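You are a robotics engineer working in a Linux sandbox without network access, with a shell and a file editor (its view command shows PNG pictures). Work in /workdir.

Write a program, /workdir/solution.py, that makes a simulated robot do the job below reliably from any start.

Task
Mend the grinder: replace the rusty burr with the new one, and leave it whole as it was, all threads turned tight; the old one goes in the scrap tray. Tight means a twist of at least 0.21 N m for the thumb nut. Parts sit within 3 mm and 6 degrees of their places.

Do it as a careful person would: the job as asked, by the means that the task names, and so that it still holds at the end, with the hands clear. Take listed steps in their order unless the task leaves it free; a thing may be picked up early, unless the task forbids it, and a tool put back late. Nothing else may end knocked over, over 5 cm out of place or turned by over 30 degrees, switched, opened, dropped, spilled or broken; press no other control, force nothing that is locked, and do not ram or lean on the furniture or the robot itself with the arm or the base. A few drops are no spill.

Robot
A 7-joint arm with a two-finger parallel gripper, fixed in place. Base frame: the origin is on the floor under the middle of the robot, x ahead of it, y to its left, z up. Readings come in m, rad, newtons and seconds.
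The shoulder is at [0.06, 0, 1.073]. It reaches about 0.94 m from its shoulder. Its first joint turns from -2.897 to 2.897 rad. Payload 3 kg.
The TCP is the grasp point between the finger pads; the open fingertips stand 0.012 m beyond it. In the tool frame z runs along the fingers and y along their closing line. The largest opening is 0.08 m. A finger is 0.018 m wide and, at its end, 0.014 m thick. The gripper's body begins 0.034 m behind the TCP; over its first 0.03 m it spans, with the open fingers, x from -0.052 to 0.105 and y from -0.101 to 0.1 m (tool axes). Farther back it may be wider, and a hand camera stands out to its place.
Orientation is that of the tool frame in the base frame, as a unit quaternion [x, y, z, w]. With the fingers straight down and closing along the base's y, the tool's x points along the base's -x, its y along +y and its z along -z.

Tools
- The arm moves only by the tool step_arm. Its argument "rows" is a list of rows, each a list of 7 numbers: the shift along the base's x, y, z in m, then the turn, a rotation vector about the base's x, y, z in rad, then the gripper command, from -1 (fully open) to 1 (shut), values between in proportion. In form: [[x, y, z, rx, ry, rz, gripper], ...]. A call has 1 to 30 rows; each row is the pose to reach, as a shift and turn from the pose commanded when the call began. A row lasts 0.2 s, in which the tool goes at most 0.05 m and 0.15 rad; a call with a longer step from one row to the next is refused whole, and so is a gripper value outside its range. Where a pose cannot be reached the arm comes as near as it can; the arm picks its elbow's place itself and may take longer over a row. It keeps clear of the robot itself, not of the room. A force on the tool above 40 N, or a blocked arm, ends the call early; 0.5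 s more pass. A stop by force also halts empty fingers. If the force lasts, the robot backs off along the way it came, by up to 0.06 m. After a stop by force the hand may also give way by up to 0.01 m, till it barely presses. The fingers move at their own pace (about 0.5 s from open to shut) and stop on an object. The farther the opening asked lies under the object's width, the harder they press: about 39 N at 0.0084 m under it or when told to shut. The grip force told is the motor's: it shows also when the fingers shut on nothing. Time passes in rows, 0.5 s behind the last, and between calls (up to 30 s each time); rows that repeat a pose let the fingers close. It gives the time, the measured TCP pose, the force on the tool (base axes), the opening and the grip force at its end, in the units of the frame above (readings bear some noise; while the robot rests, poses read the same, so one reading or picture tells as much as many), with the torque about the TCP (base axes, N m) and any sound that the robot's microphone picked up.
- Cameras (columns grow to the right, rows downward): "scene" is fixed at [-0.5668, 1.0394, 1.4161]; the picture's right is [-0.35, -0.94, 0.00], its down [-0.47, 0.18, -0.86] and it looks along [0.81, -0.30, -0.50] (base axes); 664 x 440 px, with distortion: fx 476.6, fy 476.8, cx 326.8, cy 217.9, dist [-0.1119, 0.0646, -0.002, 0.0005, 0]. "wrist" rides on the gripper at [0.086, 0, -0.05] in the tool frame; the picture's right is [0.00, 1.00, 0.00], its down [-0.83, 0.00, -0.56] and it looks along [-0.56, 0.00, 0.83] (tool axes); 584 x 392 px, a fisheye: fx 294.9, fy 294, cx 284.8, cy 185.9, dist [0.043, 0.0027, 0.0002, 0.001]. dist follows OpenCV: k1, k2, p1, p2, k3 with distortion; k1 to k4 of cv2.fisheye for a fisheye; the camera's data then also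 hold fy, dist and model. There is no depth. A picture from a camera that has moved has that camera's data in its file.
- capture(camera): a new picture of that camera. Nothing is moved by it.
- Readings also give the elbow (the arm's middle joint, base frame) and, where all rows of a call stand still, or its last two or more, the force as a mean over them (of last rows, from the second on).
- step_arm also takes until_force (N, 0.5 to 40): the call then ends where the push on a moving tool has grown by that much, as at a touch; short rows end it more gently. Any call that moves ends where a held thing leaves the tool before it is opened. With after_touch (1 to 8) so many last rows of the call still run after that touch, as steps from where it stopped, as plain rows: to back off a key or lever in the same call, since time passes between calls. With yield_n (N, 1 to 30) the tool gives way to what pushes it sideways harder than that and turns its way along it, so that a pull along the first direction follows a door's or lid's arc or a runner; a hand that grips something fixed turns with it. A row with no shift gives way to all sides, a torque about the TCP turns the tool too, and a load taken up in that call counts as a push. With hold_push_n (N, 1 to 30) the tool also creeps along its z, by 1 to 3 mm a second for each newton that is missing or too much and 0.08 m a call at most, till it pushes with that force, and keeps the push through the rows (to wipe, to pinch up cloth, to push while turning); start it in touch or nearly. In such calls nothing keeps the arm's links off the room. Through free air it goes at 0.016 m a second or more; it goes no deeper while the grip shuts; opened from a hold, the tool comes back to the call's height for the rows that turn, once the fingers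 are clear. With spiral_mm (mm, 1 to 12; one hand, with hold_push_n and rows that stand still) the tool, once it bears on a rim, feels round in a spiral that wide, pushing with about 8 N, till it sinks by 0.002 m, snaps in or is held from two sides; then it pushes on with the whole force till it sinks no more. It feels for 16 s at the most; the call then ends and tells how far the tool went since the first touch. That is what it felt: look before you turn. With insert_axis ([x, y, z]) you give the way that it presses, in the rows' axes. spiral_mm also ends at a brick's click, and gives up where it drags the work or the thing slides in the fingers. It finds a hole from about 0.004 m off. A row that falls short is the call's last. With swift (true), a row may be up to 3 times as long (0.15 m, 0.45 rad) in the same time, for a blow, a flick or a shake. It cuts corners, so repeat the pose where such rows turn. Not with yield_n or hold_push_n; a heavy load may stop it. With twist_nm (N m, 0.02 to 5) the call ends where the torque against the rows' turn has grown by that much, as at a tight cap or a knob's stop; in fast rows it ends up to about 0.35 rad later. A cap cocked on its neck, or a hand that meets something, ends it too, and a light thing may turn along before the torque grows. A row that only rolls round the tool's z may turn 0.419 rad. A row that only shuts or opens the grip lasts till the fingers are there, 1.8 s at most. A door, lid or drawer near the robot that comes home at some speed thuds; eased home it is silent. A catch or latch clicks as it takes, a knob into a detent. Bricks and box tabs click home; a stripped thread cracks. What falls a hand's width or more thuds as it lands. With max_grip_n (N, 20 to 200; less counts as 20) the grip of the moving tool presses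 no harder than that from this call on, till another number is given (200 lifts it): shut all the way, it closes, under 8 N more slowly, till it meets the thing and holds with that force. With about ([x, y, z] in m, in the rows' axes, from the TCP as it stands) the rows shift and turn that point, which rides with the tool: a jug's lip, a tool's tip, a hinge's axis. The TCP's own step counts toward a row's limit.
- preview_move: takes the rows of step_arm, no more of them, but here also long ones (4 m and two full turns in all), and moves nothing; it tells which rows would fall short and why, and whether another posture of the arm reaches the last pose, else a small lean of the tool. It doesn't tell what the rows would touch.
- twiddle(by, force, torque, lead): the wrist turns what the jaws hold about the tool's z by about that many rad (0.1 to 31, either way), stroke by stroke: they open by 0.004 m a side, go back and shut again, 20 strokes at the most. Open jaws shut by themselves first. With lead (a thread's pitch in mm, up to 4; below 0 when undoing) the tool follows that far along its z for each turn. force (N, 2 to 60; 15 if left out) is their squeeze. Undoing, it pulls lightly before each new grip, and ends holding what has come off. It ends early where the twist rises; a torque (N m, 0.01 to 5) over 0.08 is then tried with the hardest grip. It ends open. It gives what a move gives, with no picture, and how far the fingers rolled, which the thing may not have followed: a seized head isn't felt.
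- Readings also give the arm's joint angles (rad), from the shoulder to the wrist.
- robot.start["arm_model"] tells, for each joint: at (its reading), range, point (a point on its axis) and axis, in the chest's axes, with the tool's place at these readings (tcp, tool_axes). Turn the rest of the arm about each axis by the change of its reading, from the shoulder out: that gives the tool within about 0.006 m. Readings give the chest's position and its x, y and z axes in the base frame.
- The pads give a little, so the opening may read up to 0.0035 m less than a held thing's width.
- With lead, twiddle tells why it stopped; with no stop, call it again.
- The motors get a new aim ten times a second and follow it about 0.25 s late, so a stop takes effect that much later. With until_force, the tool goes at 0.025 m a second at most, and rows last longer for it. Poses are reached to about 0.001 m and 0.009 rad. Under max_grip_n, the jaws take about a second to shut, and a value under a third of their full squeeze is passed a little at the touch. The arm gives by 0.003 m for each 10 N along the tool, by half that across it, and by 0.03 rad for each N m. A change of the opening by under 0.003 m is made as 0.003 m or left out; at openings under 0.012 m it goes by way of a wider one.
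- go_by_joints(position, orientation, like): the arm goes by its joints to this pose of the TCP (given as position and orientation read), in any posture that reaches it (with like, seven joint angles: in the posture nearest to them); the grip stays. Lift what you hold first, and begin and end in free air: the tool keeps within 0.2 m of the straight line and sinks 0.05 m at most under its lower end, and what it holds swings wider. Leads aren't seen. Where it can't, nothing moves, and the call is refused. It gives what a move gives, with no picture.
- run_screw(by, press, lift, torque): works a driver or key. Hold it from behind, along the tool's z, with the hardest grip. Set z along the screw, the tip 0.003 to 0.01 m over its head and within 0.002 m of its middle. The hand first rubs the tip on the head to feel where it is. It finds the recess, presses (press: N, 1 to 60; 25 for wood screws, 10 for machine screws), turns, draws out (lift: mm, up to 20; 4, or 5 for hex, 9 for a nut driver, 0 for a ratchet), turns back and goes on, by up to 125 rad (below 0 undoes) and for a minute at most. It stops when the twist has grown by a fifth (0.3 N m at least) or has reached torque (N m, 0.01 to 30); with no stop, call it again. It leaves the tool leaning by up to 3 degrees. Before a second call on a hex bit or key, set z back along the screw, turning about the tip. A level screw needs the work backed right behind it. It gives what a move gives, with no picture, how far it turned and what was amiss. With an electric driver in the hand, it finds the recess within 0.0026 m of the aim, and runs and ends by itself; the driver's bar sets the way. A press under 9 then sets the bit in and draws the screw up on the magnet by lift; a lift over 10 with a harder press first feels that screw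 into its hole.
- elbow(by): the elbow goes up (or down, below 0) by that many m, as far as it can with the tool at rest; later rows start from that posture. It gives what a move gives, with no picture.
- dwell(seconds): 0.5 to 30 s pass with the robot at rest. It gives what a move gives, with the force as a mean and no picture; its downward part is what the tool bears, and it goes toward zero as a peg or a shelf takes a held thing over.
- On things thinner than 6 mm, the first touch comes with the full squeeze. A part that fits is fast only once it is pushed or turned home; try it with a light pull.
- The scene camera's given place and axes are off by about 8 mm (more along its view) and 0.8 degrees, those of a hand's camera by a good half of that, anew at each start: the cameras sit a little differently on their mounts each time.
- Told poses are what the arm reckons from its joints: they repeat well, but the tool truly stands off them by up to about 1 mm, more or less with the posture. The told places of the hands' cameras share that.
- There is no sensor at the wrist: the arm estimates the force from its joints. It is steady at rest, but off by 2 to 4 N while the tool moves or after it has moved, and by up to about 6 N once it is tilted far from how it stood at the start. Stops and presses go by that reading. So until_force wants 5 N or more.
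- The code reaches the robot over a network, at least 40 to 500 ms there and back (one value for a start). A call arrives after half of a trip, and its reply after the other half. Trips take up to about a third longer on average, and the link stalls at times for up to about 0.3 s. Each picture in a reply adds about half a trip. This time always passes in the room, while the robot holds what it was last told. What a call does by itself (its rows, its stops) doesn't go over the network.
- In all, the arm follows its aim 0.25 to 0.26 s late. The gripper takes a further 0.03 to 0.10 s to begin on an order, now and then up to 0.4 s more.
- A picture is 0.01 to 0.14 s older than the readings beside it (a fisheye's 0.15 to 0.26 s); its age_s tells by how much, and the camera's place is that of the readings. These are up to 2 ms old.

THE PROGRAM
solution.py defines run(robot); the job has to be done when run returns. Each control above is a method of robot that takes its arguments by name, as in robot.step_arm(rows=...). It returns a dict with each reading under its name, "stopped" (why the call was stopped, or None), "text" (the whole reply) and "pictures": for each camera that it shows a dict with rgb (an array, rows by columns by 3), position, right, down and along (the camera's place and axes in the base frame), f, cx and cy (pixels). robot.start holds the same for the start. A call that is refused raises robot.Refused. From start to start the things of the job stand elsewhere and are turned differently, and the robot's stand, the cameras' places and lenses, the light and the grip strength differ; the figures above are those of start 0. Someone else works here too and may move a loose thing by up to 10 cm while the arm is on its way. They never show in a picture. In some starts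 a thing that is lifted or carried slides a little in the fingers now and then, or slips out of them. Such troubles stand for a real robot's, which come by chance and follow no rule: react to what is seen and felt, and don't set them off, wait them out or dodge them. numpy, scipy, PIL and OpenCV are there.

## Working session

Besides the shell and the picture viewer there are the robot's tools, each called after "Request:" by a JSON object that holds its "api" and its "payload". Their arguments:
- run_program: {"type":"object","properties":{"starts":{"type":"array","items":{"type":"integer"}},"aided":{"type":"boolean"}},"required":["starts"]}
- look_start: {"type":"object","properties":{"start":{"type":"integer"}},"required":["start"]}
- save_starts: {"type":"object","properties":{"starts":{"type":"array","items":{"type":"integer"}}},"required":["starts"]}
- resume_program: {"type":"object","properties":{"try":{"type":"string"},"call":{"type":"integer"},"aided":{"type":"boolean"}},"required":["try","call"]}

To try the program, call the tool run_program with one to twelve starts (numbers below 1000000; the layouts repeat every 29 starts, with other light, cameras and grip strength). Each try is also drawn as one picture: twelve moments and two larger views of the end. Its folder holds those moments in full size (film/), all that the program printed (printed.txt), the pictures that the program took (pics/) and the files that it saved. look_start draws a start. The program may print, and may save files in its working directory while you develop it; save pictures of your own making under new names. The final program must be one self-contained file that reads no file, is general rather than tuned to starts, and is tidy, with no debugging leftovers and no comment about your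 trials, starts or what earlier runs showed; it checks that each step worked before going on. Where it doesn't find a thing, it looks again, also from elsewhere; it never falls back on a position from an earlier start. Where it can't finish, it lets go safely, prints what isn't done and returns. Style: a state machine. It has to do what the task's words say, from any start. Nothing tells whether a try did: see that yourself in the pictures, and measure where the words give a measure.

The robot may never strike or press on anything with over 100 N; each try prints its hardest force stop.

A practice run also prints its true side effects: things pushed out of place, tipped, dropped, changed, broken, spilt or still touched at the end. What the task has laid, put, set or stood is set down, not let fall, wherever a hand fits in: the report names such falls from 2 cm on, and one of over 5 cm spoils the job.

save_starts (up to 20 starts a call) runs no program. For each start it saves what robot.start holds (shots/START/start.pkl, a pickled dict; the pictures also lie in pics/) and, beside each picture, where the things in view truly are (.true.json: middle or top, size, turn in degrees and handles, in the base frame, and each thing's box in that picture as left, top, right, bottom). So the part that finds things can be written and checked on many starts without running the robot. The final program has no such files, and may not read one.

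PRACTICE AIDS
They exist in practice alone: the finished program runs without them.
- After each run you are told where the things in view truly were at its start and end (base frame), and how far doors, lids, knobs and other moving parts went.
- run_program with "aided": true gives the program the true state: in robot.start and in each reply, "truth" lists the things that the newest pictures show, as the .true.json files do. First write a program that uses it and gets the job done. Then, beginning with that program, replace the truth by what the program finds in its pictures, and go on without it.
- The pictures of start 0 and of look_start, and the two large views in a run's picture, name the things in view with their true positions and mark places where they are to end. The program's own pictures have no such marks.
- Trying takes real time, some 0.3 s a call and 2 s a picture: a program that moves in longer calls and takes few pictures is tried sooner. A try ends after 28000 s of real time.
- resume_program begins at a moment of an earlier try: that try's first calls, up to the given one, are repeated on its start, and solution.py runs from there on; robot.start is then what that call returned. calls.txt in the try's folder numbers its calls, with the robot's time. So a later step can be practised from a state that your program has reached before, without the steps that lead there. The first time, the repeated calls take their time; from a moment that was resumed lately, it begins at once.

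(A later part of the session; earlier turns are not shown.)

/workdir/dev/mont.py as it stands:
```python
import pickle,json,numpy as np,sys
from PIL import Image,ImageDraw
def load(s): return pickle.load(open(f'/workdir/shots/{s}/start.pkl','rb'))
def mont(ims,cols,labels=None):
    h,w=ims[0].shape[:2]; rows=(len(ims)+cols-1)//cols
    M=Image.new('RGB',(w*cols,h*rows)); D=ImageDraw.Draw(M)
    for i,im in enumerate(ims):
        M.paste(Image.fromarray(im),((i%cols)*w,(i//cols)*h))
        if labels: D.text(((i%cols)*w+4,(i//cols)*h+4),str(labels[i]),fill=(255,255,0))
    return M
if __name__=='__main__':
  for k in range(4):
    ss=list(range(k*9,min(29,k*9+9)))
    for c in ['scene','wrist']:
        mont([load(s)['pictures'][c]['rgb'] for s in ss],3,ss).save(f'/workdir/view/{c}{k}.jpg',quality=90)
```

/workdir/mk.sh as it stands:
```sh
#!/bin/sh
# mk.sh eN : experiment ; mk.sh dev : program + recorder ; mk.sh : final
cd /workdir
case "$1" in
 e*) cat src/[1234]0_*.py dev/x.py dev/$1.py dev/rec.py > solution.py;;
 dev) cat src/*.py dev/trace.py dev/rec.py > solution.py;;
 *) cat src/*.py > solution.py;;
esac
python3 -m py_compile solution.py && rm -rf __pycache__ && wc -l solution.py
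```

```bash
cd /workdir && cat src/40_arm.py && cat src/25_things.py && ./mk.sh dev
```

```text
# --------------------------------------------------------------------- arm

class Trouble(Exception):
    """A step did not go as it should."""


class HeldBack(Trouble):
    """The hand, or what it holds, is caught on something."""


class Shifted(Trouble):
    """The table is no longer as it was surveyed."""


def bearing(point):
    return azimuth(point - SHOULDER)


def hand_angles(tool):
    """Split a tool orientation into a swing (x, y) and a yaw within the wrist's range."""
    q = (tool.r * FINGERS_DOWN.inv()).as_quat()
    middle = bearing(tool.p) + WRIST_MIDDLE
    yaw = middle + wrap(2 * np.arctan2(q[2], q[3]) - middle)
    return np.r_[(tool.r * hand_turn(yaw).inv()).as_rotvec()[:2], yaw]


def wrist_twist(tool):
    return abs(hand_angles(tool)[2] - bearing(tool.p) - WRIST_MIDDLE)


class Posture:
    """How the arm stands, with its elbow up, when the tool has a given pose."""

    def __init__(self, tool):
        upper, lower = np.hypot(UPPER_ARM, ELBOW_OFFSET), np.hypot(LOWER_ARM, ELBOW_OFFSET)
        cosine, sine = np.cos(WRIST_ROLLS)[:, None], np.sin(WRIST_ROLLS)[:, None]
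        out, hinge = sine * tool.m[:, 1] - cosine * tool.m[:, 0], sine * tool.m[:, 0] + cosine * tool.m[:, 1]
        wrist = tool.p - HAND_LENGTH * tool.axis - WRIST_OFFSET * out - SHOULDER
        span, pan = np.clip(length(wrist), 0.1, upper + lower - 1e-6), azimuth(wrist.T)
        drop = np.arccos(wrist[:, 2] / length(wrist))
        pitches = [drop + side * (np.arccos((near ** 2 + span ** 2 - far ** 2) / (2 * near * span))
                                  + np.arcsin(ELBOW_OFFSET / near))
                   for side, near, far in ((-1, upper, lower), (1, lower, upper))]
        along = np.c_[np.sin(pitches[1]) * np.cos(pan), np.sin(pitches[1]) * np.sin(pan), np.cos(pitches[1])]
        askew, bend = np.abs((along * hinge).sum(1)), np.arctan2((along * out).sum(1), along @ tool.axis)
        i = np.argmin(askew - 0.05 * bend)
        upright = Rot.from_euler("ZY", [pan[i], pitches[1][i]])
        roll = wrap(azimuth(upright.inv().apply(hinge[i])) - np.pi / 2)
        self.joints = [pan[i], pitches[0][i], 0.0, pitches[1][i] - pitches[0][i], roll, bend[i], WRIST_ROLLS[i]]
        self.forearm = Pose(SHOULDER + wrist[i], upright * spin(roll))
        self.slack = upper + lower - length(wrist[i])
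        self.possible = -2 * MM < self.slack < 0.46 and askew[i] < 0.05 and abs(roll) < 2.6 and -0.4 < bend[i] < 2.2


def strain(tool):
    """How awkward a tool pose is for the arm; infinite where it is out of reach."""
    posture, twist = Posture(tool), wrist_twist(tool)
    if twist > WRIST_SPAN or not posture.possible:
        return np.inf
    roll, bend = posture.joints[4:6]
    return (0.15 * twist + 0.3 * abs(roll) + 3 * max(0.55 - bend, 0)
            + 25 * max(0.05 - posture.slack, posture.slack - 0.38, 0))


def within_reach(tool, margin=2 * MM):
    """The tool pose, drawn in toward the shoulder if it is too far out."""
    return tool.moved(heading(bearing(tool.p)) * 1.1 * min(Posture(tool).slack - margin, 0))


def way_out(tool):
    """The steepest way up that runs between the jaws, for each metre of height."""
    across = tool.m[:, 1]
    return (UP - across[2] * across) / (1 - across[2] ** 2)


def backed_off(tool, height):
    return tool.moved(way_out(tool) * height)


def way_between(start, end, stride):
    a, b = hand_angles(start), hand_angles(end)
    count = int(max(length(end.p - start.p) / stride, length(b - a) / 0.13)) + 1
    poses = []
    for share in np.arange(1, count + 1) / count:
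        x, y, yaw = a + share * (b - a)
        poses.append(Pose(start.p + share * (end.p - start.p), Rot.from_rotvec([x, y, 0]) * hand_turn(yaw)))
    return poses


class Arm:
    """The robot's controls, its latest readings and what it holds."""

    def __init__(self, robot):
        self.robot, self.mount, self.grip = robot, Mount(), -1.0
        self.held, self.in_hand = None, None
        self._note(robot.start)

    def _note(self, reply):
        self.pose = Pose(reply["position"], Rot.from_quat(reply["orientation"]))
        self.opening, self.twist, self.joints = reply["opening"], reply["wrist_torque"][2], reply["joint angles"]
        return reply

    def call(self, control, **arguments):
        try:
            return self._note(getattr(self.robot, control)(**arguments))
        except self.robot.Refused as refusal:
            raise Trouble(f"{control} was refused: {refusal}") from refusal

    def riders(self, tool):
        """The hand and what it holds, as (shape, pose) pairs at that tool pose."""
        return [(hand_shape(self.opening), tool)] + ([(self.held.shape, tool * self.in_hand)] if self.held else [])

    def look(self):
        return View(self.robot.capture(camera="wrist")["pictures"]["wrist"], self.mount, self.riders(self.pose))

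    def jaws_empty(self):
        return self.opening < (1 - self.grip) * 0.04 + (4 * MM if self.grip < 1 else 1.2 * MM)

    def rows(self, steps, **options):
        """Run rows of six numbers with the present grip; gives why they were stopped."""
        reply = self.call("step_arm", rows=[[*map(float, step), self.grip] for step in steps], **options)
        if self.held and self.jaws_empty():
            raise Trouble(f"the {self.held.name} has slipped out of the fingers")
        if "leant on" in reply["text"] and steps[-1][2] <= 0:
            raise Trouble("the arm has touched something")
        return reply["stopped"]

    def jaws(self, width):
        grip = float(np.clip(1 - width / 0.04, -1, 1))
        if grip != self.grip:
            self.grip = grip
            self.rows(np.zeros((2, 6)))

    def release(self, width):
        self.held = None
        self.jaws(width)

    def go(self, *goals, stride=0.04, rest=1, careful_below=0.0):
        """Move through free air along straight lines; under a given height, slowly."""
        poses = [self.pose]
        for goal in goals:
            for pose in way_between(poses[-1], goal, stride):
                poses += way_between(poses[-1], pose, 0.012) if pose.p[2] < careful_below else [pose]
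        for first in range(1, len(poses), 28):
            start, leg = self.pose, poses[first:first + 28]
            stopped = self.rows([[*(pose.p - start.p), *(pose.r * start.r.inv()).as_rotvec()]
                                 for pose in leg + leg[-1:] * rest])
            miss = self.pose.inv() * leg[-1]
            if stopped or length(miss.p) > 0.012 or miss.r.magnitude() > 0.1:
                raise Trouble(f"the arm did not arrive ({stopped or 'out of reach'})")

    def aim(self, goal):
        """Make a short, exact move."""
        self.go(goal, stride=0.012)
        shift, turn = goal.p - self.pose.p, (goal.r * self.pose.r.inv()).as_rotvec()
        if length(shift[:2]) > 0.5 * MM or length(turn) > 0.7 * DEG:
            self.rows([0.6 * np.r_[shift, turn]] * 2)

    def lift(self, z, way=UP):
        """Go straight up, unless the hand is held back."""
        rise = z - self.pose.p[2]
        count = min(int(rise / 0.014) + 1, 28)
        if rise > MM and self.rows([[*way * rise * min(k / count, 1), 0, 0, 0] for k in range(1, count + 2)], until_force=11):
            raise HeldBack("the hand was held back on its way up")

    def lower(self, z, stride=0.004, way=UP):
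        """Go straight down until z or until the hand bears on something; gives how far it is from z."""
        while True:
            before = self.pose.p[2]
            count = min(int(abs(before - z) / stride) + 6, 30)
            shares = np.sin(np.arange(1, count + 1) / count * np.pi / 2) ** 2
            stopped = self.rows([[*way * (z - before) * share, 0, 0, 0] for share in shares], until_force=7)
            if not stopped or before - self.pose.p[2] < 1.5 * MM or self.pose.p[2] < z + MM:
                return self.pose.p[2] - z

    def feel_for_hole(self):
        self.rows(np.zeros((2, 6)), hold_push_n=7, spiral_mm=4, insert_axis=[0, 0, -1])

    def roll(self, angle, pace=0.4, rise=0.0, **options):
        """Turn about the vertical, by pace in each row; gives why it was stopped."""
        count, axis = int(abs(angle) / pace) + 1, -self.pose.axis
        return self.rows([np.r_[UP * rise, axis * angle] * k / count for k in range(1, count + 1)], **options)

    def tug(self):
        """Pull lightly; gives whether what is gripped comes along."""
        z = self.pose.p[2]
        self.rows([[0, 0, 4 * MM, 0, 0, 0]] * 2)
        came = self.pose.p[2] - z > 1.3 * MM
        if not came:
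            self.rows([[0, 0, -4 * MM, 0, 0, 0]])
        return came

    def awry(self):
        """Whether the forearm lies much otherwise than the planning takes it to."""
        forearm = Rot.from_euler("ZYZ", self.joints[:3]) * Rot.from_euler("YZ", self.joints[3:5])
        return (forearm.inv() * Posture(self.pose).forearm.r).magnitude() > 0.35

    def compose(self, tool):
        """Go by the joints to a tool pose, in the planned posture."""
        self.call("go_by_joints", position=tool.p.tolist(), orientation=tool.r.as_quat().tolist(),
                  like=[float(angle) for angle in Posture(tool).joints])
FOREARM = Shape().box((-52, -52, -52), (52, 52, 52)).box((-48, 30, -230), (48, 128, 48)).cone(-400, -220, 58, 58)
BODY = (Shape().rectangle(56, 56, 81, 20).rectangle(62.3, 62.3, 6, 6).circle(26, 88, 30)
        .box((-62, -62, 0), (62, 62, 6)).box((-52, -52, 0), (52, 52, 78)).box((-55.5, -55.5, 78), (55.5, 55.5, 81))
        .cone(81, 88, 30, 30).cone(88, 167, 5.3, 5.3, limb=6).cone(168, 180, 3, 3, limb=4))
BURR = (Shape().circle(6.2, 30, 24).circle(9.6, 30, 24).circle(14.6, 16, 12).circle(14.6, 0.5, 24).circle(6.2, 0, 24)
        .cone(0, 16, 14.6, 14.6, limb=4).cone(16, 30, 14.4, 9.6, limb=4))
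RING = (Shape().circle(12.4, 32, 40).circle(24.8, 31, 40).circle(24.8, 0.5, 40).circle(16.6, 0, 60)
        .cone(0, 31, 24.8, 24.8, limb=8, bore=(16.6, 12.5)))
HOPPER = (Shape().circle(48.14, 44.2, 60).circle(44.8, 44.2, 60).circle(11, 48, 16).circle(6.2, 48, 16)
          .circle(29, 0, 30).rails(-44, -12, 4.3, 42.7, 7).rails(12, 44, 4.3, 42.7, 7)
          .cone(0, 14, 29, 29, limb=3).cone(14, 30, 29, 42).cone(30, 42.5, 42, 48).cone(36, 48, 11, 11)
          .box((-44, -4.3, 38), (44, 4.3, 42)))
CRANK = (Shape().rectangle(11, 11, 13, 4).rectangle(4.5, 4.5, 13, 3).rectangle(11, 11, 0, 4).rails(11, 75, 6.1, 3.5, 16)
         .box((-11, -11, 0), (11, 11, 13)).box((11, -6, 0), (94, 6, 3.5)).ball(13, x=84, z=25)
         .cone(4, 14, 5, 6, x=84).cone(14, 25, 6.5, 13, x=84).cone(25, 37, 13, 5, x=84))
NUT = (Shape().circle(11.07, 18, 30).circle(13.7, 15, 12).circle(13.5, 0.5, 24).circle(3, 0, 10)
       .cone(0, 15, 13.6, 13.6, limb=4).cone(15, 18, 13.6, 11))
BOARD = (Shape().rectangle(150, 120, 8, 30).box((-150, -120, 0), (150, 120, 8))   # its pegs may be at either end
         .box((96, -4, 8), (104, 4, 20)).box((96, -74, 8), (104, -66, 20))
         .box((-104, -4, 8), (-96, 4, 20)).box((-104, 66, 8), (-96, 74, 20)))
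TRAY = (Shape().rails(-55, 55, 50, 28, 18).line((65, -40, 28), (65, 40, 28), 14).line((-65, -40, 28), (-65, 40, 28), 14)
        .box((-65, -50, 0), (65, 50, 4)).box((-65, -50, 0), (65, -47, 28)).box((-65, 47, 0), (65, 50, 28))
        .box((-65, -50, 0), (-62, 50, 28)).box((62, -50, 0), (65, 50, 28)))

KNOB = np.array([0.084, 0.0, 0.026])    # on the crank
KNOB_WIDTH = 0.025
KNOB_GAPE = 0.06            # the opening that passes the knob of a crank that is askew
SHAFT_TOP = 0.180           # heights over the grinder's foot
NUT_TOP = 0.187
THREAD_LENGTH = 0.0062
PITCH = 0.001
TRAY_FLOOR = 0.004


1892 solution.py
```

Request:
{"api": "run_program", "payload": {"starts": [75,81,9,61,87,88], "aided": true}}

```text
start 75: the program ran to its end; ended at 984 s after 465 calls; force stops 0; side effects: none; picture: runs/036_start75/film.png
truly, at the start (base frame, m): hand grinder body middle [0.305, 0.615, 0.81], turned -31.0 degrees; new burr middle [0.521, 0.561, 0.743], turned -139.0 degrees; ring burr middle [0.305, 0.615, 0.82], turned -31.0 degrees; bean hopper middle [0.305, 0.615, 0.852], turned -31.0 degrees; grinder crank middle [0.342, 0.593, 0.895], turned -31.0 degrees; thumb nut middle [0.305, 0.615, 0.898], turned -31.0 degrees; rusty burr middle [0.305, 0.615, 0.819], turned -31.0 degrees; mill scrap top [0.224, 0.783, 0.724], turned -54.0 degrees
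truly, at the end (base frame, m): hand grinder body middle [0.305, 0.615, 0.81], turned -31.0 degrees; new burr middle [0.305, 0.615, 0.819], turned 46.0 degrees; ring burr middle [0.305, 0.616, 0.82], turned -19.0 degrees; bean hopper middle [0.305, 0.615, 0.852], turned -31.0 degrees; grinder crank middle [0.341, 0.593, 0.895], turned -32.0 degrees; thumb nut middle [0.305, 0.615, 0.898], turned -142.0 degrees; rusty burr middle [0.219, 0.782, 0.739], turned 25.0 degrees; mill scrap top [0.224, 0.783, 0.724], turned -54.0 degrees
pick_up: the crank is not where it was
the thumb nut is tight at 0.36 N m
the grinder is mended, and the rusty burr is in the scrap tray

start 81: the program ran to its end; ended at 1002 s after 430 calls; force stops 0; side effects: none; picture: runs/036_start81/film.png
truly, at the start (base frame, m): hand grinder body middle [0.245, 0.576, 0.81], turned -77.0 degrees; new burr middle [0.478, 0.514, 0.743], turned -9.0 degrees; ring burr middle [0.245, 0.576, 0.82], turned -77.0 degrees; bean hopper middle [0.245, 0.576, 0.852], turned -77.0 degrees; grinder crank middle [0.255, 0.534, 0.895], turned -77.0 degrees; thumb nut middle [0.245, 0.576, 0.898], turned -77.0 degrees; rusty burr middle [0.245, 0.576, 0.819], turned -77.0 degrees; mill scrap top [0.064, 0.71, 0.724], turned -68.0 degrees
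truly, at the end (base frame, m): hand grinder body middle [0.245, 0.577, 0.81], turned -76.0 degrees; new burr middle [0.244, 0.577, 0.819], turned 138.0 degrees; ring burr middle [0.243, 0.577, 0.82], turned -82.0 degrees; bean hopper middle [0.244, 0.577, 0.852], turned -76.0 degrees; grinder crank middle [0.254, 0.535, 0.895], turned -78.0 degrees; thumb nut middle [0.245, 0.577, 0.898], turned -9.0 degrees; rusty burr middle [0.061, 0.71, 0.739], turned -13.0 degrees; mill scrap top [0.063, 0.71, 0.724], turned -69.0 degrees
fit: the hopper has slipped out of the fingers
the thumb nut is tight at 0.42 N m
the grinder is mended, and the rusty burr is in the scrap tray

start 9: the program ran to its end; ended at 869 s after 405 calls; force stops 0; side effects: none; picture: runs/036_start9/film.png
truly, at the start (base frame, m): hand grinder body middle [0.708, 0.041, 0.81], turned -46.0 degrees; new burr middle [0.54, -0.222, 0.739], turned 95.0 degrees; ring burr middle [0.708, 0.041, 0.82], turned -46.0 degrees; bean hopper middle [0.708, 0.041, 0.852], turned -46.0 degrees; grinder crank middle [0.738, 0.01, 0.895], turned -46.0 degrees; thumb nut middle [0.708, 0.041, 0.898], turned -46.0 degrees; mill scrap top [0.638, 0.247, 0.724], turned -87.0 degrees
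truly, at the end (base frame, m): hand grinder body middle [0.708, 0.042, 0.81], turned -46.0 degrees; ring burr middle [0.709, 0.043, 0.82], turned -31.0 degrees; bean hopper middle [0.708, 0.043, 0.852], turned -47.0 degrees; grinder crank middle [0.738, 0.011, 0.895], turned -47.0 degrees; thumb nut middle [0.708, 0.042, 0.898], turned 12.0 degrees; rusty burr middle [0.643, 0.246, 0.739], turned -112.0 degrees; mill scrap top [0.638, 0.247, 0.724], turned -87.0 degrees; scrap tray middle [0.638, 0.247, 0.734], turned -87.0 degrees
the thumb nut is tight at 0.45 N m
the grinder is mended, and the rusty burr is in the scrap tray

start 61: the program ran to its end; ended at 891 s after 502 calls; force stops 0; side effects: none; picture: runs/036_start61/film.png
truly, at the start (base frame, m): hand grinder body middle [0.387, 0.537, 0.81], turned -80.0 degrees; new burr middle [0.276, 0.44, 0.735], turned 42.0 degrees; ring burr middle [0.387, 0.537, 0.82], turned -80.0 degrees; bean hopper middle [0.387, 0.537, 0.852], turned -80.0 degrees; grinder crank middle [0.395, 0.494, 0.895], turned -80.0 degrees; thumb nut middle [0.387, 0.537, 0.898], turned -80.0 degrees; mill scrap top [0.24, 0.652, 0.724], turned -74.0 degrees
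truly, at the end (base frame, m): hand grinder body middle [0.387, 0.537, 0.81], turned -80.0 degrees; new burr middle [0.386, 0.538, 0.819], turned 0.0 degrees; ring burr middle [0.386, 0.538, 0.82], turned -79.0 degrees; bean hopper middle [0.386, 0.538, 0.852], turned -81.0 degrees; grinder crank middle [0.394, 0.495, 0.895], turned -80.0 degrees; thumb nut middle [0.387, 0.537, 0.898], turned -25.0 degrees; rusty burr middle [0.24, 0.652, 0.739], turned 8.0 degrees; mill scrap top [0.24, 0.652, 0.724], turned -74.0 degrees; scrap tray middle [0.24, 0.652, 0.734], turned -74.0 degrees
the thumb nut is tight at 0.38 N m
the thumb nut is tight at 0.52 N m
the grinder is mended, and the rusty burr is in the scrap tray

start 87: the program ran to its end; ended at 838 s after 459 calls; force stops 0; side effects: none; picture: runs/036_start87/film.png
truly, at the start (base frame, m): hand grinder body middle [0.402, 0.523, 0.81], turned -11.0 degrees; new burr middle [0.46, 0.409, 0.735], turned 167.0 degrees; ring burr middle [0.402, 0.523, 0.82], turned -11.0 degrees; bean hopper middle [0.402, 0.523, 0.852], turned -11.0 degrees; grinder crank middle [0.444, 0.515, 0.895], turned -11.0 degrees; thumb nut middle [0.402, 0.523, 0.898], turned -11.0 degrees; rusty burr middle [0.402, 0.523, 0.819], turned -11.0 degrees; mill scrap top [0.237, 0.693, 0.724], turned -72.0 degrees
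truly, at the end (base frame, m): hand grinder body middle [0.402, 0.523, 0.81], turned -11.0 degrees; new burr middle [0.403, 0.523, 0.819], turned -47.0 degrees; ring burr middle [0.403, 0.523, 0.82], turned -13.0 degrees; bean hopper middle [0.403, 0.524, 0.852], turned -11.0 degrees; grinder crank middle [0.444, 0.515, 0.895], turned -12.0 degrees; thumb nut middle [0.402, 0.523, 0.898], turned -143.0 degrees; rusty burr middle [0.233, 0.694, 0.739], turned 51.0 degrees; mill scrap top [0.237, 0.693, 0.724], turned -72.0 degrees
the thumb nut is tight at 0.45 N m
the grinder is mended, and the rusty burr is in the scrap tray

start 88: the program ran to its end; ended at 832 s after 439 calls; force stops 0; side effects: none; picture: runs/036_start88/film.png
truly, at the start (base frame, m): hand grinder body middle [0.311, 0.595, 0.81], turned -77.0 degrees; new burr middle [0.412, 0.451, 0.743], turned -91.0 degrees; ring burr middle [0.311, 0.595, 0.82], turned -77.0 degrees; bean hopper middle [0.311, 0.595, 0.852], turned -77.0 degrees; grinder crank middle [0.32, 0.553, 0.895], turned -77.0 degrees; thumb nut middle [0.311, 0.595, 0.898], turned -77.0 degrees; mill scrap top [0.139, 0.73, 0.724], turned -47.0 degrees; grinder parts board middle [0.562, 0.45, 0.73], turned -46.0 degrees
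truly, at the end (base frame, m): hand grinder body middle [0.311, 0.595, 0.81], turned -77.0 degrees; new burr middle [0.311, 0.595, 0.819], turned 36.0 degrees; ring burr middle [0.311, 0.595, 0.82], turned -76.0 degrees; bean hopper middle [0.311, 0.595, 0.852], turned -76.0 degrees; grinder crank middle [0.32, 0.553, 0.895], turned -78.0 degrees; thumb nut middle [0.311, 0.595, 0.898], turned -12.0 degrees; rusty burr middle [0.137, 0.729, 0.739], turned -3.0 degrees; mill scrap top [0.139, 0.73, 0.724], turned -47.0 degrees
the thumb nut is tight at 0.34 N m
the grinder is mended, and the rusty burr is in the scrap tray
```

```bash
cd /workdir && cp -r src data/src_036 && cat dev/ck.py && cat dev/trace.py && cat dev/rec.py && cat dev/sum.py && ls dev
```

```text
import sys,pickle,glob,numpy as np
L=pickle.load(open(sorted(glob.glob(f'/workdir/runs/{sys.argv[1]}'))[0]+'/log.pkl','rb')); T={}; prev=None
for i,(n,k,o) in enumerate(L):
    for x in o.get('truth') or []: T[x['name']]=x
    if not int(sys.argv[2])<=i<int(sys.argv[3]) or 'rows' not in k: continue
    r=k['rows'][-1]; key=(T['grinder crank']['yaw'],T['grinder crank']['tilt'],T['bean hopper']['yaw'],round(r[6],2) if len(sys.argv)>4 else 0)
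    if key!=prev: print(i,'n%d rz %.0f g%.0f'%(len(k['rows']),r[5]*57.3,(1-r[6])*40),'z %.1f'%(o['position'][2]*1e3),'F',np.round(o['wrist_force']),'Tz',o['wrist_torque'][2],'op %.1f'%(o['opening']*1e3),'nut',T['thumb nut']['yaw'],T['thumb nut']['centre'][2],'crank',key[:2],'hop',key[2],'body',T['hand grinder body']['yaw'])
    prev=key


# ---- dev trace
np.set_printoptions(precision=1,suppress=True,linewidth=200)
_tf=open('trace.txt','w')
_TN={'new burr':('new burr',.015),'rusty burr':('rusty burr',.015),'ring burr':('ring burr',.016),'hopper':('bean hopper',.024),'crank':('grinder crank',.019),'thumb nut':('thumb nut',.009)}
_J=[None]
def _p(*a):
    j=_J[0]; print('#%d'%(len(j.arm.robot.log)-1),*a,file=_tf,flush=True)
def _err(part,pose):
    if pose is None: return 'none'
    t=_J[0].arm.robot.truth.get(_TN[part.name][0]); c=pose([.043*(part.name=='crank'),0,_TN[part.name][1]])
    s='%s tilt %.1f'%(c*1e3,pose.tilt/DEG)
    return s+(' | err %s tilt %s'%((c-t['centre'])*1e3,t['tilt'])+(' dyaw %.1f'%(wrap(pose.yaw-t['yaw']*DEG)/DEG) if part.keyed else '') if t else '')
_last={}
def _keep(n):
    f=globals()[n]
    def g(*a,**k):
        r=f(*a,**k); _last[n]=r; return r
    globals()[n]=g
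for _n in('locate','best_fit','calibrate'): _keep(_n)
def _wrap(c,n,fn):
    f=getattr(c,n)
    def g(s,*a,**k):
        if isinstance(s,Job): _J[0]=s
        try: r=f(s,*a,**k)
        except Trouble as e:
            _p(n,'TROUBLE',e,'%.2f'%_last.get('best_fit',[0])[0]); raise
        m=fn(s,r,*a)
        if m is not None: _p(n,m)
        return r
    setattr(c,n,g)
def _body(s):
    t=s.arm.robot.truth.get('hand grinder body'); b=s.bench.body
    return '%s %.1f'%(b.p*1e3,b.yaw/DEG)+(' | err %s %.1f'%((b.p-t['centre']+UP*.09)*1e3,wrap(b.yaw-t['yaw']*DEG)/DEG) if t else '')
def _t(s): return [o['t'] for _,_,o in s.arm.robot.log if 't' in o][-1]
for _s in State:
    if _s.name not in('DONE','CHOOSE','SURVEY','CALIBRATE'): _wrap(Job,_s.name.lower(),lambda s,r:'== done t %.0f'%_t(s))
_wrap(Job,'survey',lambda s,r:'%.2f '%_last['best_fit'][0]+_body(s))
_wrap(Job,'calibrate',lambda s,r:'%.2f '%_last['calibrate'][0]+_body(s)+' mount %s'%(s.arm.mount.error*1e3))
_wrap(Hands,'follow_body',lambda s,r,v:'%.2f '%_last['locate'][0]+_body(s))
_wrap(Hands,'follow_part',lambda s,r,p,v:'%s %s %.2f '%(p.name,r,_last['locate'][0])+_err(p,_last['locate'][1]))
_wrap(Hands,'follow_hold',lambda s,r,v:'%s %.2f off %s lean %.1f '%(s.arm.held.name,_last['best_fit'][0],s.arm.pose.r.apply(s.arm.in_hand(UP*s.arm.held.hold)-GRIP_POINT)*1e3,np.arctan2(s.arm.in_hand.axis[0],-s.arm.in_hand.axis[2])/DEG)+_err(s.arm.held,s.arm.pose*s.arm.in_hand).split('tilt',1)[1])
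_wrap(Hands,'examine',lambda s,r,p,pl,*a:'%s %.2f '%(p.name,r[0])+_err(p,r[1]))
_wrap(Hands,'inspect_seat',lambda s,r,p,v:'%s %s %.2f amiss %s '%(p.name,r,_last['locate'][0],p.amiss)+_err(p,_last['locate'][1]))
_wrap(Hands,'regain_posture',lambda s,r:'')
_wrap(Hands,'nut_stroke',lambda s,r,y:'%s %.0f proud %.1f'%(int(r),(y-hand_angles(s.arm.pose)[2])/DEG,s.bench.nut.proud*1e3) if abs(y-hand_angles(s.arm.pose)[2]-np.pi)>.05 else None)
_wrap(Hands,'follow_tray',lambda s,r,v:'%.2f'%_last['locate'][0])
_wrap(Hands,'nut_twist',lambda s,r:'%.2f'%r)
_wrap(Hands,'crank_skew',lambda s,r:'%.1f fit %.2f body %.2f '%(r/DEG,_last['best_fit'][0],_last['locate'][0])+_body(s)+' true %s'%[s.arm.robot.truth.get(n,{}).get('yaw') for n in('hand grinder body','grinder crank')])
_wrap(Hands,'feel_nut_top',lambda s,r:'%.4f'%r)
_wrap(Arm,'feel_for_hole',lambda s,r:'%s'%(s.pose.p*1e3))
_wrap(Arm,'lower',lambda s,r,*a:'%.1f %s'%(r*1e3,s.pose.p*1e3) if s.held else None)
_wrap(Bench,'best_grip',lambda s,r,p:r and '%s w %.0f angles %s'%(p.name,r.width*1e3,hand_angles(r.tool)/DEG))
_wrap(Bench,'parking',lambda s,r,p,*a:'%s cost %.1f'%(p.name,r[0]))


# ---- dev recorder
import pickle as _pk
class _Rec:
    def __init__(s, robot):
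        s._r=robot; s.start=robot.start; s.Refused=robot.Refused; s.log=[('start',{},robot.start)]; s.truth={}; s._t(robot.start)
    def _t(s,o):
        for x in o.get('truth') or []: s.truth[x['name']]=x
    def __getattr__(s,n):
        f=getattr(s._r,n)
        def g(**kw):
            try: o=f(**kw)
            except s.Refused as e:
                s.log.append((n,kw,{'refused':str(e)})); raise
            s.log.append((n,kw,o)); s._t(o); return o
        return g
_run=run
def run(robot):
    r=_Rec(robot)
    try: _run(r)
    finally: _pk.dump(r.log,open('log.pkl','wb'))
import sys,glob,re,pickle,numpy as np
for run in sorted(glob.glob('/workdir/runs/%s*'%sys.argv[1])):
    T=open(run+'/trace.txt').read().splitlines(); m={}
    for l in T:
        w=l.split()
        if 'TROUBLE' in l or ' False' in l and w[1]!='inspect_seat': continue
        f=re.search(r' (\d\.\d\d)( |$)',l)
        if f and w[1] in('survey','calibrate','follow_body','follow_part','follow_hold','follow_tray','examine','inspect_seat'): m.setdefault(w[1],[]).append(float(f.group(1)))
    L=pickle.load(open(run+'/log.pkl','rb')); tr={}; t0={}
    for _,_,o in L:
        for x in o.get('truth') or []: tr[x['name']]=x; t0.setdefault(x['name'],x)
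    print('==',run.split('/')[-1],len(L),' '.join('%s %.2f'%(k.replace('follow_',''),min(v)) for k,v in m.items()),'| feel',sum('feel_for' in l for l in T),'regain',[l.split()[0] for l in T if 'regain' in l],'parks',sum(' parking' in l for l in T))
    for l in T:
        if re.search(r'TROUBLE|amiss True|inspect_seat.* False \d|give_up',l): print('  ',l[:130])
    print('   twist',[l.split()[2] for l in T if ' nut_twist' in l],'skew',[(l.split()[2],l.split('true')[1]) for l in T if 'crank_skew' in l and 'true' in l],'top',[l.split()[2] for l in T if 'feel_nut_top' in l])
    for i,(n,k,o) in enumerate(L):
        if o.get('sound') or 'leant' in o.get('text',''): print('   #%d'%i,o.get('sound'),'leant' in o['text'])
        if 'refused' in o: print('   #%d refused'%i,o['refused'][:100])
    if tr:
        b=tr['hand grinder body']; print('   end',*['%s %s t%s'%(n.split()[0],np.round((np.array(tr[n]['centre'])-b['centre'])*1e3).astype(int),tr[n]['tilt']) for n in('new burr','ring burr','bean hopper','thumb nut')],'crank t',tr['grinder crank']['tilt'],'body moved',np.round((np.array(b['centre'])-t0['hand grinder body']['centre'])*1e3))
base.py
ck.py
e1.py
e10.py
e11.py
e12.py
e13.py
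e14.py
e15.py
e16.py
e17.py
e18.py
e19.py
e2.py
e20.py
e3.py
e4.py
e5.py
e6.py
e7.py
e8.py
e9.py
ed.py
fk.py
lay.py
lg.py
lib.py
lv.py
mc.py
mont.py
rec.py
sum.py
sv.py
t1.py
t10.py
t11.py
t12.py
t13.py
t2.py
t3.py
t4.py
t5.py
t6.py
t7.py
t8.py
t9.py
trace.py
tw.py
x.py
```

```bash
cd /workdir && python3 dev/sum.py 036; ls runs/035_start75; tail -30 runs/035_start75/trace.txt
```

```text
== 036_start61 503 survey 0.67 calibrate 0.64 examine 0.62 body 0.48 hold 0.55 part 0.52 tray 0.71 inspect_seat 0.56 | feel 0 regain [] parks 4
   twist ['-0.11', '-0.01', '-0.11', '0.01', '0.05', '-0.02', '0.38', '0.52'] skew [('-3.5', ' [-80.0, -82.0]'), ('-1.0', ' [-80.0, -80.0]')] top ['0.9079', '0.9077']
   end new [-1  1  9] t0 ring [-1  1 10] t0 bean [-1  1 42] t0 thumb [ 0  0 88] t0 crank t 0 body moved [0. 0. 0.]
== 036_start75 466 survey 0.72 calibrate 0.68 examine 0.62 body 0.55 hold 0.65 part 0.44 tray 0.63 inspect_seat 0.54 | feel 2 regain [] parks 4
   #282 pick_up TROUBLE the crank is not where it was 0.00
   twist ['-0.03', '-0.09', '-0.03', '-0.11', '0.36'] skew [('-1.5', ' [-31.0, -32.0]')] top ['0.9069', '0.9067']
   end new [0 0 9] t0 ring [ 0  1 10] t0 bean [ 0  0 42] t0 thumb [ 0  0 88] t0 crank t 0 body moved [0. 0. 0.]
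== 036_start81 431 survey 0.75 calibrate 0.77 examine 0.74 body 0.62 hold 0.65 part 0.60 tray 0.57 inspect_seat 0.63 | feel 0 regain [] parks 4
   #269 fit TROUBLE the hopper has slipped out of the fingers 0.80
   twist ['0.42'] skew [('-2.9', ' [-76.0, -78.0]')] top ['0.9068', '0.9067']
   end new [-1  0  9] t0 ring [-2  0 10] t0 bean [-1  0 42] t0 thumb [ 0  0 88] t0 crank t 0 body moved [0. 1. 0.]
== 036_start87 460 survey 0.82 calibrate 0.75 examine 0.70 body 0.57 hold 0.63 part 0.50 tray 0.61 inspect_seat 0.60 | feel 0 regain [] parks 4
   twist ['-0.01', '-0.18', '-0.03', '-0.04', '-0.02', '0.00', '0.45'] skew [('-2.5', ' [-11.0, -12.0]')] top ['0.9067', '0.9069']
   end new [1 0 9] t0 ring [ 1  0 10] t0 bean [ 1  1 42] t0 thumb [ 0  0 88] t0 crank t 0 body moved [0. 0. 0.]
== 036_start88 440 survey 0.78 calibrate 0.75 examine 0.67 body 0.62 hold 0.60 part 0.55 tray 0.63 inspect_seat 0.66 | feel 2 regain ['#241'] parks 4
   twist ['0.00', '-0.10', '-0.08', '0.34'] skew [('-1.9', ' [-77.0, -78.0]')] top ['0.9064', '0.9062']
   end new [0 0 9] t0 ring [ 0  0 10] t0 bean [ 0  0 42] t0 thumb [ 0  0 88] t0 crank t 0 body moved [0. 0. 0.]
== 036_start9 406 survey 0.75 calibrate 0.77 examine 0.71 body 0.53 hold 0.63 part 0.57 tray 0.64 inspect_seat 0.63 | feel 0 regain [] parks 4
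   twist ['0.45'] skew [('-1.8', ' [-46.0, -47.0]')] top ['0.9068', '0.9066']
   end new [1 0 9] t0 ring [ 1  1 10] t0 bean [ 0  1 42] t0 thumb [ 0  0 88] t0 crank t 0 body moved [0. 1. 0.]
calls.txt
film
film.png
log.pkl
pics
printed.txt
solution.py
trace.txt
#647 pick_up TROUBLE there is no room for the hand 0.60
#648 recover == done t 1395
#662 survey 0.78 [305.5 616.3 719.8] -30.3 | err [ 0.5  1.3 -0.2] 0.7
#680 examine hopper 0.64 [202.2 622.  755.9] tilt 67.6 | err [ 1.2  1.  -0.1] tilt 67 dyaw -60.0
#680 search == done t 1462
#681 pick_up TROUBLE there is no room for the hand 0.61
#682 recover == done t 1470
#698 survey 0.71 [305.8 617.7 719.8] -30.6 | err [ 0.8  2.7 -0.2] 0.4
#716 examine hopper 0.57 [201.7 621.6 755.8] tilt 67.5 | err [ 0.7  0.6 -0.2] tilt 67 dyaw -79.3
#716 search == done t 1539
#717 pick_up TROUBLE there is no room for the hand 0.56
#718 recover == done t 1548
#734 survey 0.76 [305.7 615.6 719.8] -30.3 | err [ 0.7  0.6 -0.2] 0.7
#741 regain_posture 
#755 examine hopper 0.61 [201.7 621.7 755.8] tilt 67.5 | err [ 0.7  0.7 -0.2] tilt 67 dyaw -86.3
#755 search == done t 1633
#756 pick_up TROUBLE there is no room for the hand 0.60
#757 recover == done t 1640
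#771 survey 0.76 [305.5 616.4 719.8] -30.3 | err [ 0.5  1.4 -0.2] 0.7
#789 examine hopper 0.58 [201.6 621.6 755.8] tilt 67.5 | err [ 0.6  0.6 -0.2] tilt 67 dyaw -102.5
#789 search == done t 1706
#790 pick_up TROUBLE there is no room for the hand 0.56
#791 recover == done t 1714
#807 survey 0.73 [305.4 614.8 719.8] -29.8 | err [ 0.4 -0.2 -0.2] 1.2
#824 examine hopper 0.34 [200.8 623.4 753.2] tilt 66.1 | err [-0.2  2.4 -2.8] tilt 67 dyaw -95.4
#831 examine hopper 0.63 [202.  622.1 755.8] tilt 67.6 | err [ 1.   1.1 -0.2] tilt 67 dyaw -57.3
#831 search == done t 1798
#832 pick_up TROUBLE there is no room for the hand 0.63
#833 recover == done t 1806
#835 give_up == done t 1815
```

```bash
cd /workdir && grep -n "TROUBLE" runs/035_start75/trace.txt | head -3; grep -n "TROUBLE" runs/035_start81/trace.txt | head -3; grep -h "calibrate\|feel_nut" runs/035_start75/trace.txt; cat dev/lib.py; cat src/10_geom.py; cat src/35_site.py
```

```text
27:#164 set_aside TROUBLE the hopper has slipped out of the fingers 0.73
71:#285 pick_up TROUBLE there is no room for the hand 0.68
76:#321 pick_up TROUBLE there is no room for the hand 0.57
23:#170 take_off TROUBLE the hopper has slipped out of the fingers 0.87
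73:#303 pick_up TROUBLE the crank is not where it was 0.14
77:#321 pick_up TROUBLE there is no room for the hand 0.77
#41 feel_nut_top 0.9068
#41 calibrate 0.69 [305.6 615.  719.8] -30.5 | err [ 0.6  0.  -0.2] 0.5 mount [-1.3  3.2 -2.6  0.   9.1 -0.5]
import glob,pickle,sys,time
sys.path.insert(0,'/workdir/dev')
from mont import mont
for f in sorted(glob.glob('/workdir/src/*.py')): exec(compile(open(f).read(),f,'exec'))
np.set_printoptions(precision=2,suppress=True,linewidth=170)
def loadshots(f,mount=None):
    S=pickle.load(open(f,'rb')); mount=mount or Mount(); V=[]
    for s in S:
        w=s['pic']['model']=='fisheye'
        v=View(s['pic'],mount if w else Mount(),[(hand_shape(s['op']),Pose(s['p'],Rot.from_quat(s['q'])))] if w else []); v.tag=s['tag']; v.truth=s.get('truth'); v.s=s; V.append(v)
    return V,mount
def overlay(v,items,size=480,half=None,centre=None,gamma=0.75):
    px=np.vstack([v.edge_points(s,p,[x for x in items if x[0] is not s])[1] for s,p in items])
    if centre is None: c=(px.max(0)+px.min(0))/2 if len(px) else np.array([292,196.])
    else: c=v.project(np.array(centre))
    half=half or (np.ptp(px,axis=0).max()/2+10 if len(px) else 196); k=size/2/half
    M=np.array([[k,0,size/2-k*c[0]],[0,k,size/2-k*c[1]]])
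    im=cv2.warpAffine((255*(v.rgb/255)**gamma).astype(np.uint8),M,(size,size),flags=cv2.INTER_CUBIC)
    for u in px*k+M[:,2]: cv2.circle(im,(int(u[0]*4),int(u[1]*4)),5,(0,255,255),-1,cv2.LINE_AA,2)
    return im
def show(ims,cols,labels=None,name='m'): mont(ims,cols,labels).save(f'/workdir/view/{name}.jpg',quality=90)
class Lazy(dict):
    def __getitem__(s,i):
        x=dict.__getitem__(s,i)
        if isinstance(x,tuple): v=View(*x[:3]); v.truth=x[3]; s[i]=x=v
        return x
def loadlog(f,mount=None):
    if not f.endswith('.pkl'): f=sorted(glob.glob(f'/workdir/runs/{f}'))[0]+'/log.pkl'
    L=pickle.load(open(f,'rb')); mount=mount or Mount(); V=Lazy(); T={}; last=None
    for i,(n,kw,o) in enumerate(L):
        if 'position' in o: last=o
        for x in o.get('truth') or []: T[x['name']]=x
        p=(o.get('pictures') or {}).get('wrist')
        if p:
            V[i]=(p,mount,[(hand_shape(last['opening']),Pose(last['position'],Rot.from_quat(last['orientation'])))],dict(T))
    return V,mount,T
def tpose(t,h): return Pose([*t['centre'][:2],t['centre'][2]-h/2],spin(t['yaw']*DEG))
import re
def loadrun(run):
    V,m,T=loadlog(run)
    m.error=np.array(re.search(r'mount \[(.*)\]',open(sorted(glob.glob(f'/workdir/runs/{run}'))[0]+'/trace.txt').read()).group(1).split(),float)*1e-3
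    return V
"""Replace the rusty burr of a hand coffee grinder.

The job is a state machine (class Job).  Every part is located by fitting its
outline to pictures of the hand camera, and every step is checked by sight,
by the opening of the jaws or by the force before the next one begins.
"""
from dataclasses import dataclass
from enum import Enum, auto
from functools import cached_property, lru_cache
from typing import Callable

import cv2
import numpy as np
from scipy import ndimage
from scipy.spatial import ConvexHull
from scipy.spatial.transform import Rotation as Rot

MM = 0.001
DEG = np.pi / 180
UP = np.array([0.0, 0.0, 1.0])
FINGERS_DOWN = Rot.from_quat([0, 1, 0, 0])

SHOULDER = np.array([0.06, 0.0, 1.073])
UPPER_ARM, LOWER_ARM, ELBOW_OFFSET = 0.316, 0.384, 0.0825
WRIST_OFFSET, HAND_LENGTH = 0.088, 0.207
WRIST_ROLLS = np.arange(-3.4, 1.85, 0.03)   # the last joint's usable readings
WRIST_MIDDLE = 0.785        # the hand's yaw, less the arm's bearing, in the middle of the last joint's range
WRIST_SPAN = 2.55
FLATTEST = np.cos(58 * DEG)     # the fingers point down by at least this much
TABLE_HEIGHT = 0.72         # nominal; it is measured by touch
FINGERTIP = 0.0125          # beyond the TCP, with the jaws shut
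GRIP_POINT = np.array([0.0, 0.0, 0.003])    # where parts are held, in the tool frame
SQUEEZE = 0.011             # how far under a thing's width the jaws are sent
LENS = np.array([0.086, 0.0, -0.05])    # the hand camera in the tool frame
SIGHT = np.array([-0.56, 0.0, 0.83])
FALLEN = 40 * DEG           # a part that is tilted more has fallen over
REGRIP_COST = 3.5           # in the planning, of having to set a part down and grip it anew
TIGHT = 0.21                # N m


# ---------------------------------------------------------------- geometry

def wrap(angle, period=2 * np.pi):
    return (angle + period / 2) % period - period / 2


def heading(angle):
    return np.array([np.cos(angle), np.sin(angle), 0.0])


def azimuth(v):
    return np.arctan2(v[1], v[0])


def length(v):
    return np.linalg.norm(v, axis=-1)


def at_height(point, z):
    return np.array([point[0], point[1], z])


def spin(angle):
    return Rot.from_rotvec(UP * angle)


def hand_turn(yaw, lean=0.0):
    """Tool orientation: fingers down, leaned so that the camera rises."""
    return spin(yaw) * FINGERS_DOWN * Rot.from_rotvec([0, lean, 0])


def bend_to(start, end):
    """The least rotation that takes one direction to another."""
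    normal = np.cross(start, end)
    return Rot.from_rotvec(normal / max(length(normal), 1e-12) * np.arctan2(length(normal), start @ end))


class Pose:
    """A rigid transform."""

    def __init__(self, p=(0, 0, 0), r=None):
        self.p = np.array(p, float)
        self.r = Rot.identity() if r is None else r
        self.m = self.r.as_matrix()

    def __call__(self, points):
        return np.asarray(points) @ self.m.T + self.p

    def __mul__(self, other):
        return Pose(self(other.p), self.r * other.r)

    def local(self, points):
        return (np.asarray(points) - self.p) @ self.m

    def inv(self):
        return Pose(-self.p @ self.m, self.r.inv())

    def moved(self, shift):
        return Pose(self.p + shift, self.r)

    def changed(self, change, pivot=0 * UP):
        """Shifted (3) and turned about the pivot (3), all in its own axes."""
        turn = Rot.from_rotvec(change[3:6])
        return self * Pose(change[:3] + pivot - turn.apply(pivot), turn)

    def raised(self, by):
        return Pose(self.p + UP * by, self.r)

    def at(self, z):
        return Pose(at_height(self.p, z), self.r)

    @property
    def axis(self):
        return self.m[:, 2]

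    @property
    def tilt(self):
        return np.arccos(np.clip(self.m[2, 2], -1, 1))

    @property
    def yaw(self):
        return azimuth(self.m[:, 0])



# ------------------------------------------------------------------- table

CELL = 0.005
CELLS = 440
TICKS = (np.arange(CELLS) - CELLS / 2) * CELL
GRID = np.stack(np.meshgrid(TICKS, TICKS, [0.0]), -1)[:, :, 0]


def cells_of(points):
    return np.clip(np.round(points[..., :2] / CELL + CELLS / 2), 0, CELLS - 1).astype(np.int32)


def read_map(chart, points):
    cells = cells_of(points)
    return chart[cells[..., 1], cells[..., 0]]


def largest_patch(mask):
    labels, count = ndimage.label(mask)
    return labels == np.bincount(labels.ravel())[1:].argmax() + 1 if count else mask


def summits(chart, least, count):
    """The places of a map's highest local maxima."""
    peak = (chart >= grown(chart, 5)) & (chart > least)
    return list(GRID[peak][np.argsort(-chart[peak])[:count]])


def filled_hull(cells):
    return cv2.fillConvexPoly(np.zeros((CELLS, CELLS), np.uint8), cv2.convexHull(cells), 1) > 0


class Table:
    """Maps of the table top, laid out from pictures."""

    def __init__(self, views, level):
        self.level = level
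        pixels = np.vstack([view.colour[view.clear][::7] for view in views])
        grey = (length(pixels[:, :2]) < 0.3) & (np.abs(pixels[:, 2] - 4.8) < 0.55)
        if grey.sum() < 500:
            raise Trouble("the table is not in sight")
        self.colour = np.median(pixels[grey], 0)
        self.bare = self.laid(views, [self.shows(view, is_bare) for view in views], 0.0) > 0.3
        self.top = filled_hull(cells_of(GRID[grown(largest_patch(shrunk(self.bare, 4)), 3)]))
        covered = self.laid(views, [~self.shows(view, is_bare) for view in views], 0.0) > 0.7
        self.clutter = grown(shrunk(grown(covered & shrunk(self.top, 3), 2), 7), 5)

    def shows(self, view, test):
        """Apply a test to each pixel's colour, taken relative to the table's."""
        return test(*np.moveaxis(view.colour - self.colour, 2, 0))

    def laid(self, views, images, height, hidden=()):
        """The mean of the images, projected on a plane at that height over the top."""
        total, weight = np.zeros((CELLS, CELLS)), np.full((CELLS, CELLS), 1e-3)
        plane = GRID + UP * (self.level + height)
        for view, image in zip(views, images):
            pixels = view.project(plane)
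            clear = view.clear & ~grown(view.cover(hidden), 3)
            share = view.shows(pixels) * sample(clear.astype(np.float32), pixels) / length(plane - view.camera().p) ** 3
            total += share * sample(image.astype(np.float32), pixels)
            weight += share
        return (total / weight).astype(np.float32)

    def dark_places(self, views):
        """Where something as dark and as big as the grinder stands."""
        dark = self.laid(views, [self.shows(view, is_dark) for view in views], 0.05)
        return summits(cv2.GaussianBlur(dark * self.top, (0, 0), 6), 0.15, 4)

    def oblong(self, views, test, height):
        """The pose of the largest patch whose colour passes the test; x runs along its longer side."""
        chart = self.laid(views, [self.shows(view, test) for view in views], height)
        patch = largest_patch(shrunk((chart > 0.45) & self.top, 2))
        if patch.sum() < 40:
            return None
        corners = cv2.boxPoints(cv2.minAreaRect(GRID[patch][:, :2].astype(np.float32)))
        side = max(corners[1] - corners[0], corners[2] - corners[1], key=length)
        return Pose([*corners.mean(0), self.level], spin(np.arctan2(side[1], side[0])))

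    def odd_places(self, views, known, count):
        """Where small things lie that are none of the known (shape, pose) pairs."""
        images = [np.clip(view.oddity - 0.2, 0, 1.2) ** 2 * ~(self.shows(view, is_bare) | self.shows(view, is_wood)
                                                               | self.shows(view, is_red)) for view in views]
        within = shrunk(self.top, 2) & (length((GRID - SHOULDER)[..., :2]) < 0.88)
        return summits(cv2.GaussianBlur(self.laid(views, images, 0.028, known) * within, (0, 0), 1.4), 0.004, count)


def is_bare(red, blue, light):
    return (np.hypot(red, blue) < 0.15) & (light > -0.4) & (light < 0.45)


def is_dark(red, _, light):
    return (light < -0.4) & (red < 0.6)


def is_red(red, blue, _):
    return (red > 0.88) & (blue > -0.45)


def is_wood(red, blue, light):
    return (red > 0.05) & (red < 0.55) & (blue < -0.2) & (blue > -0.75) & (light > -0.15)


def is_brass(red, blue, _):
    return (red > 0.1) & (blue < -0.7)


def is_rust(red, blue, _):
    return (red > 0.4) & (red < 0.95) & (blue < -0.15) & (blue > -0.65)


def is_steel(red, blue, _):
    return (red < 0.45) & (blue > -0.7)
```

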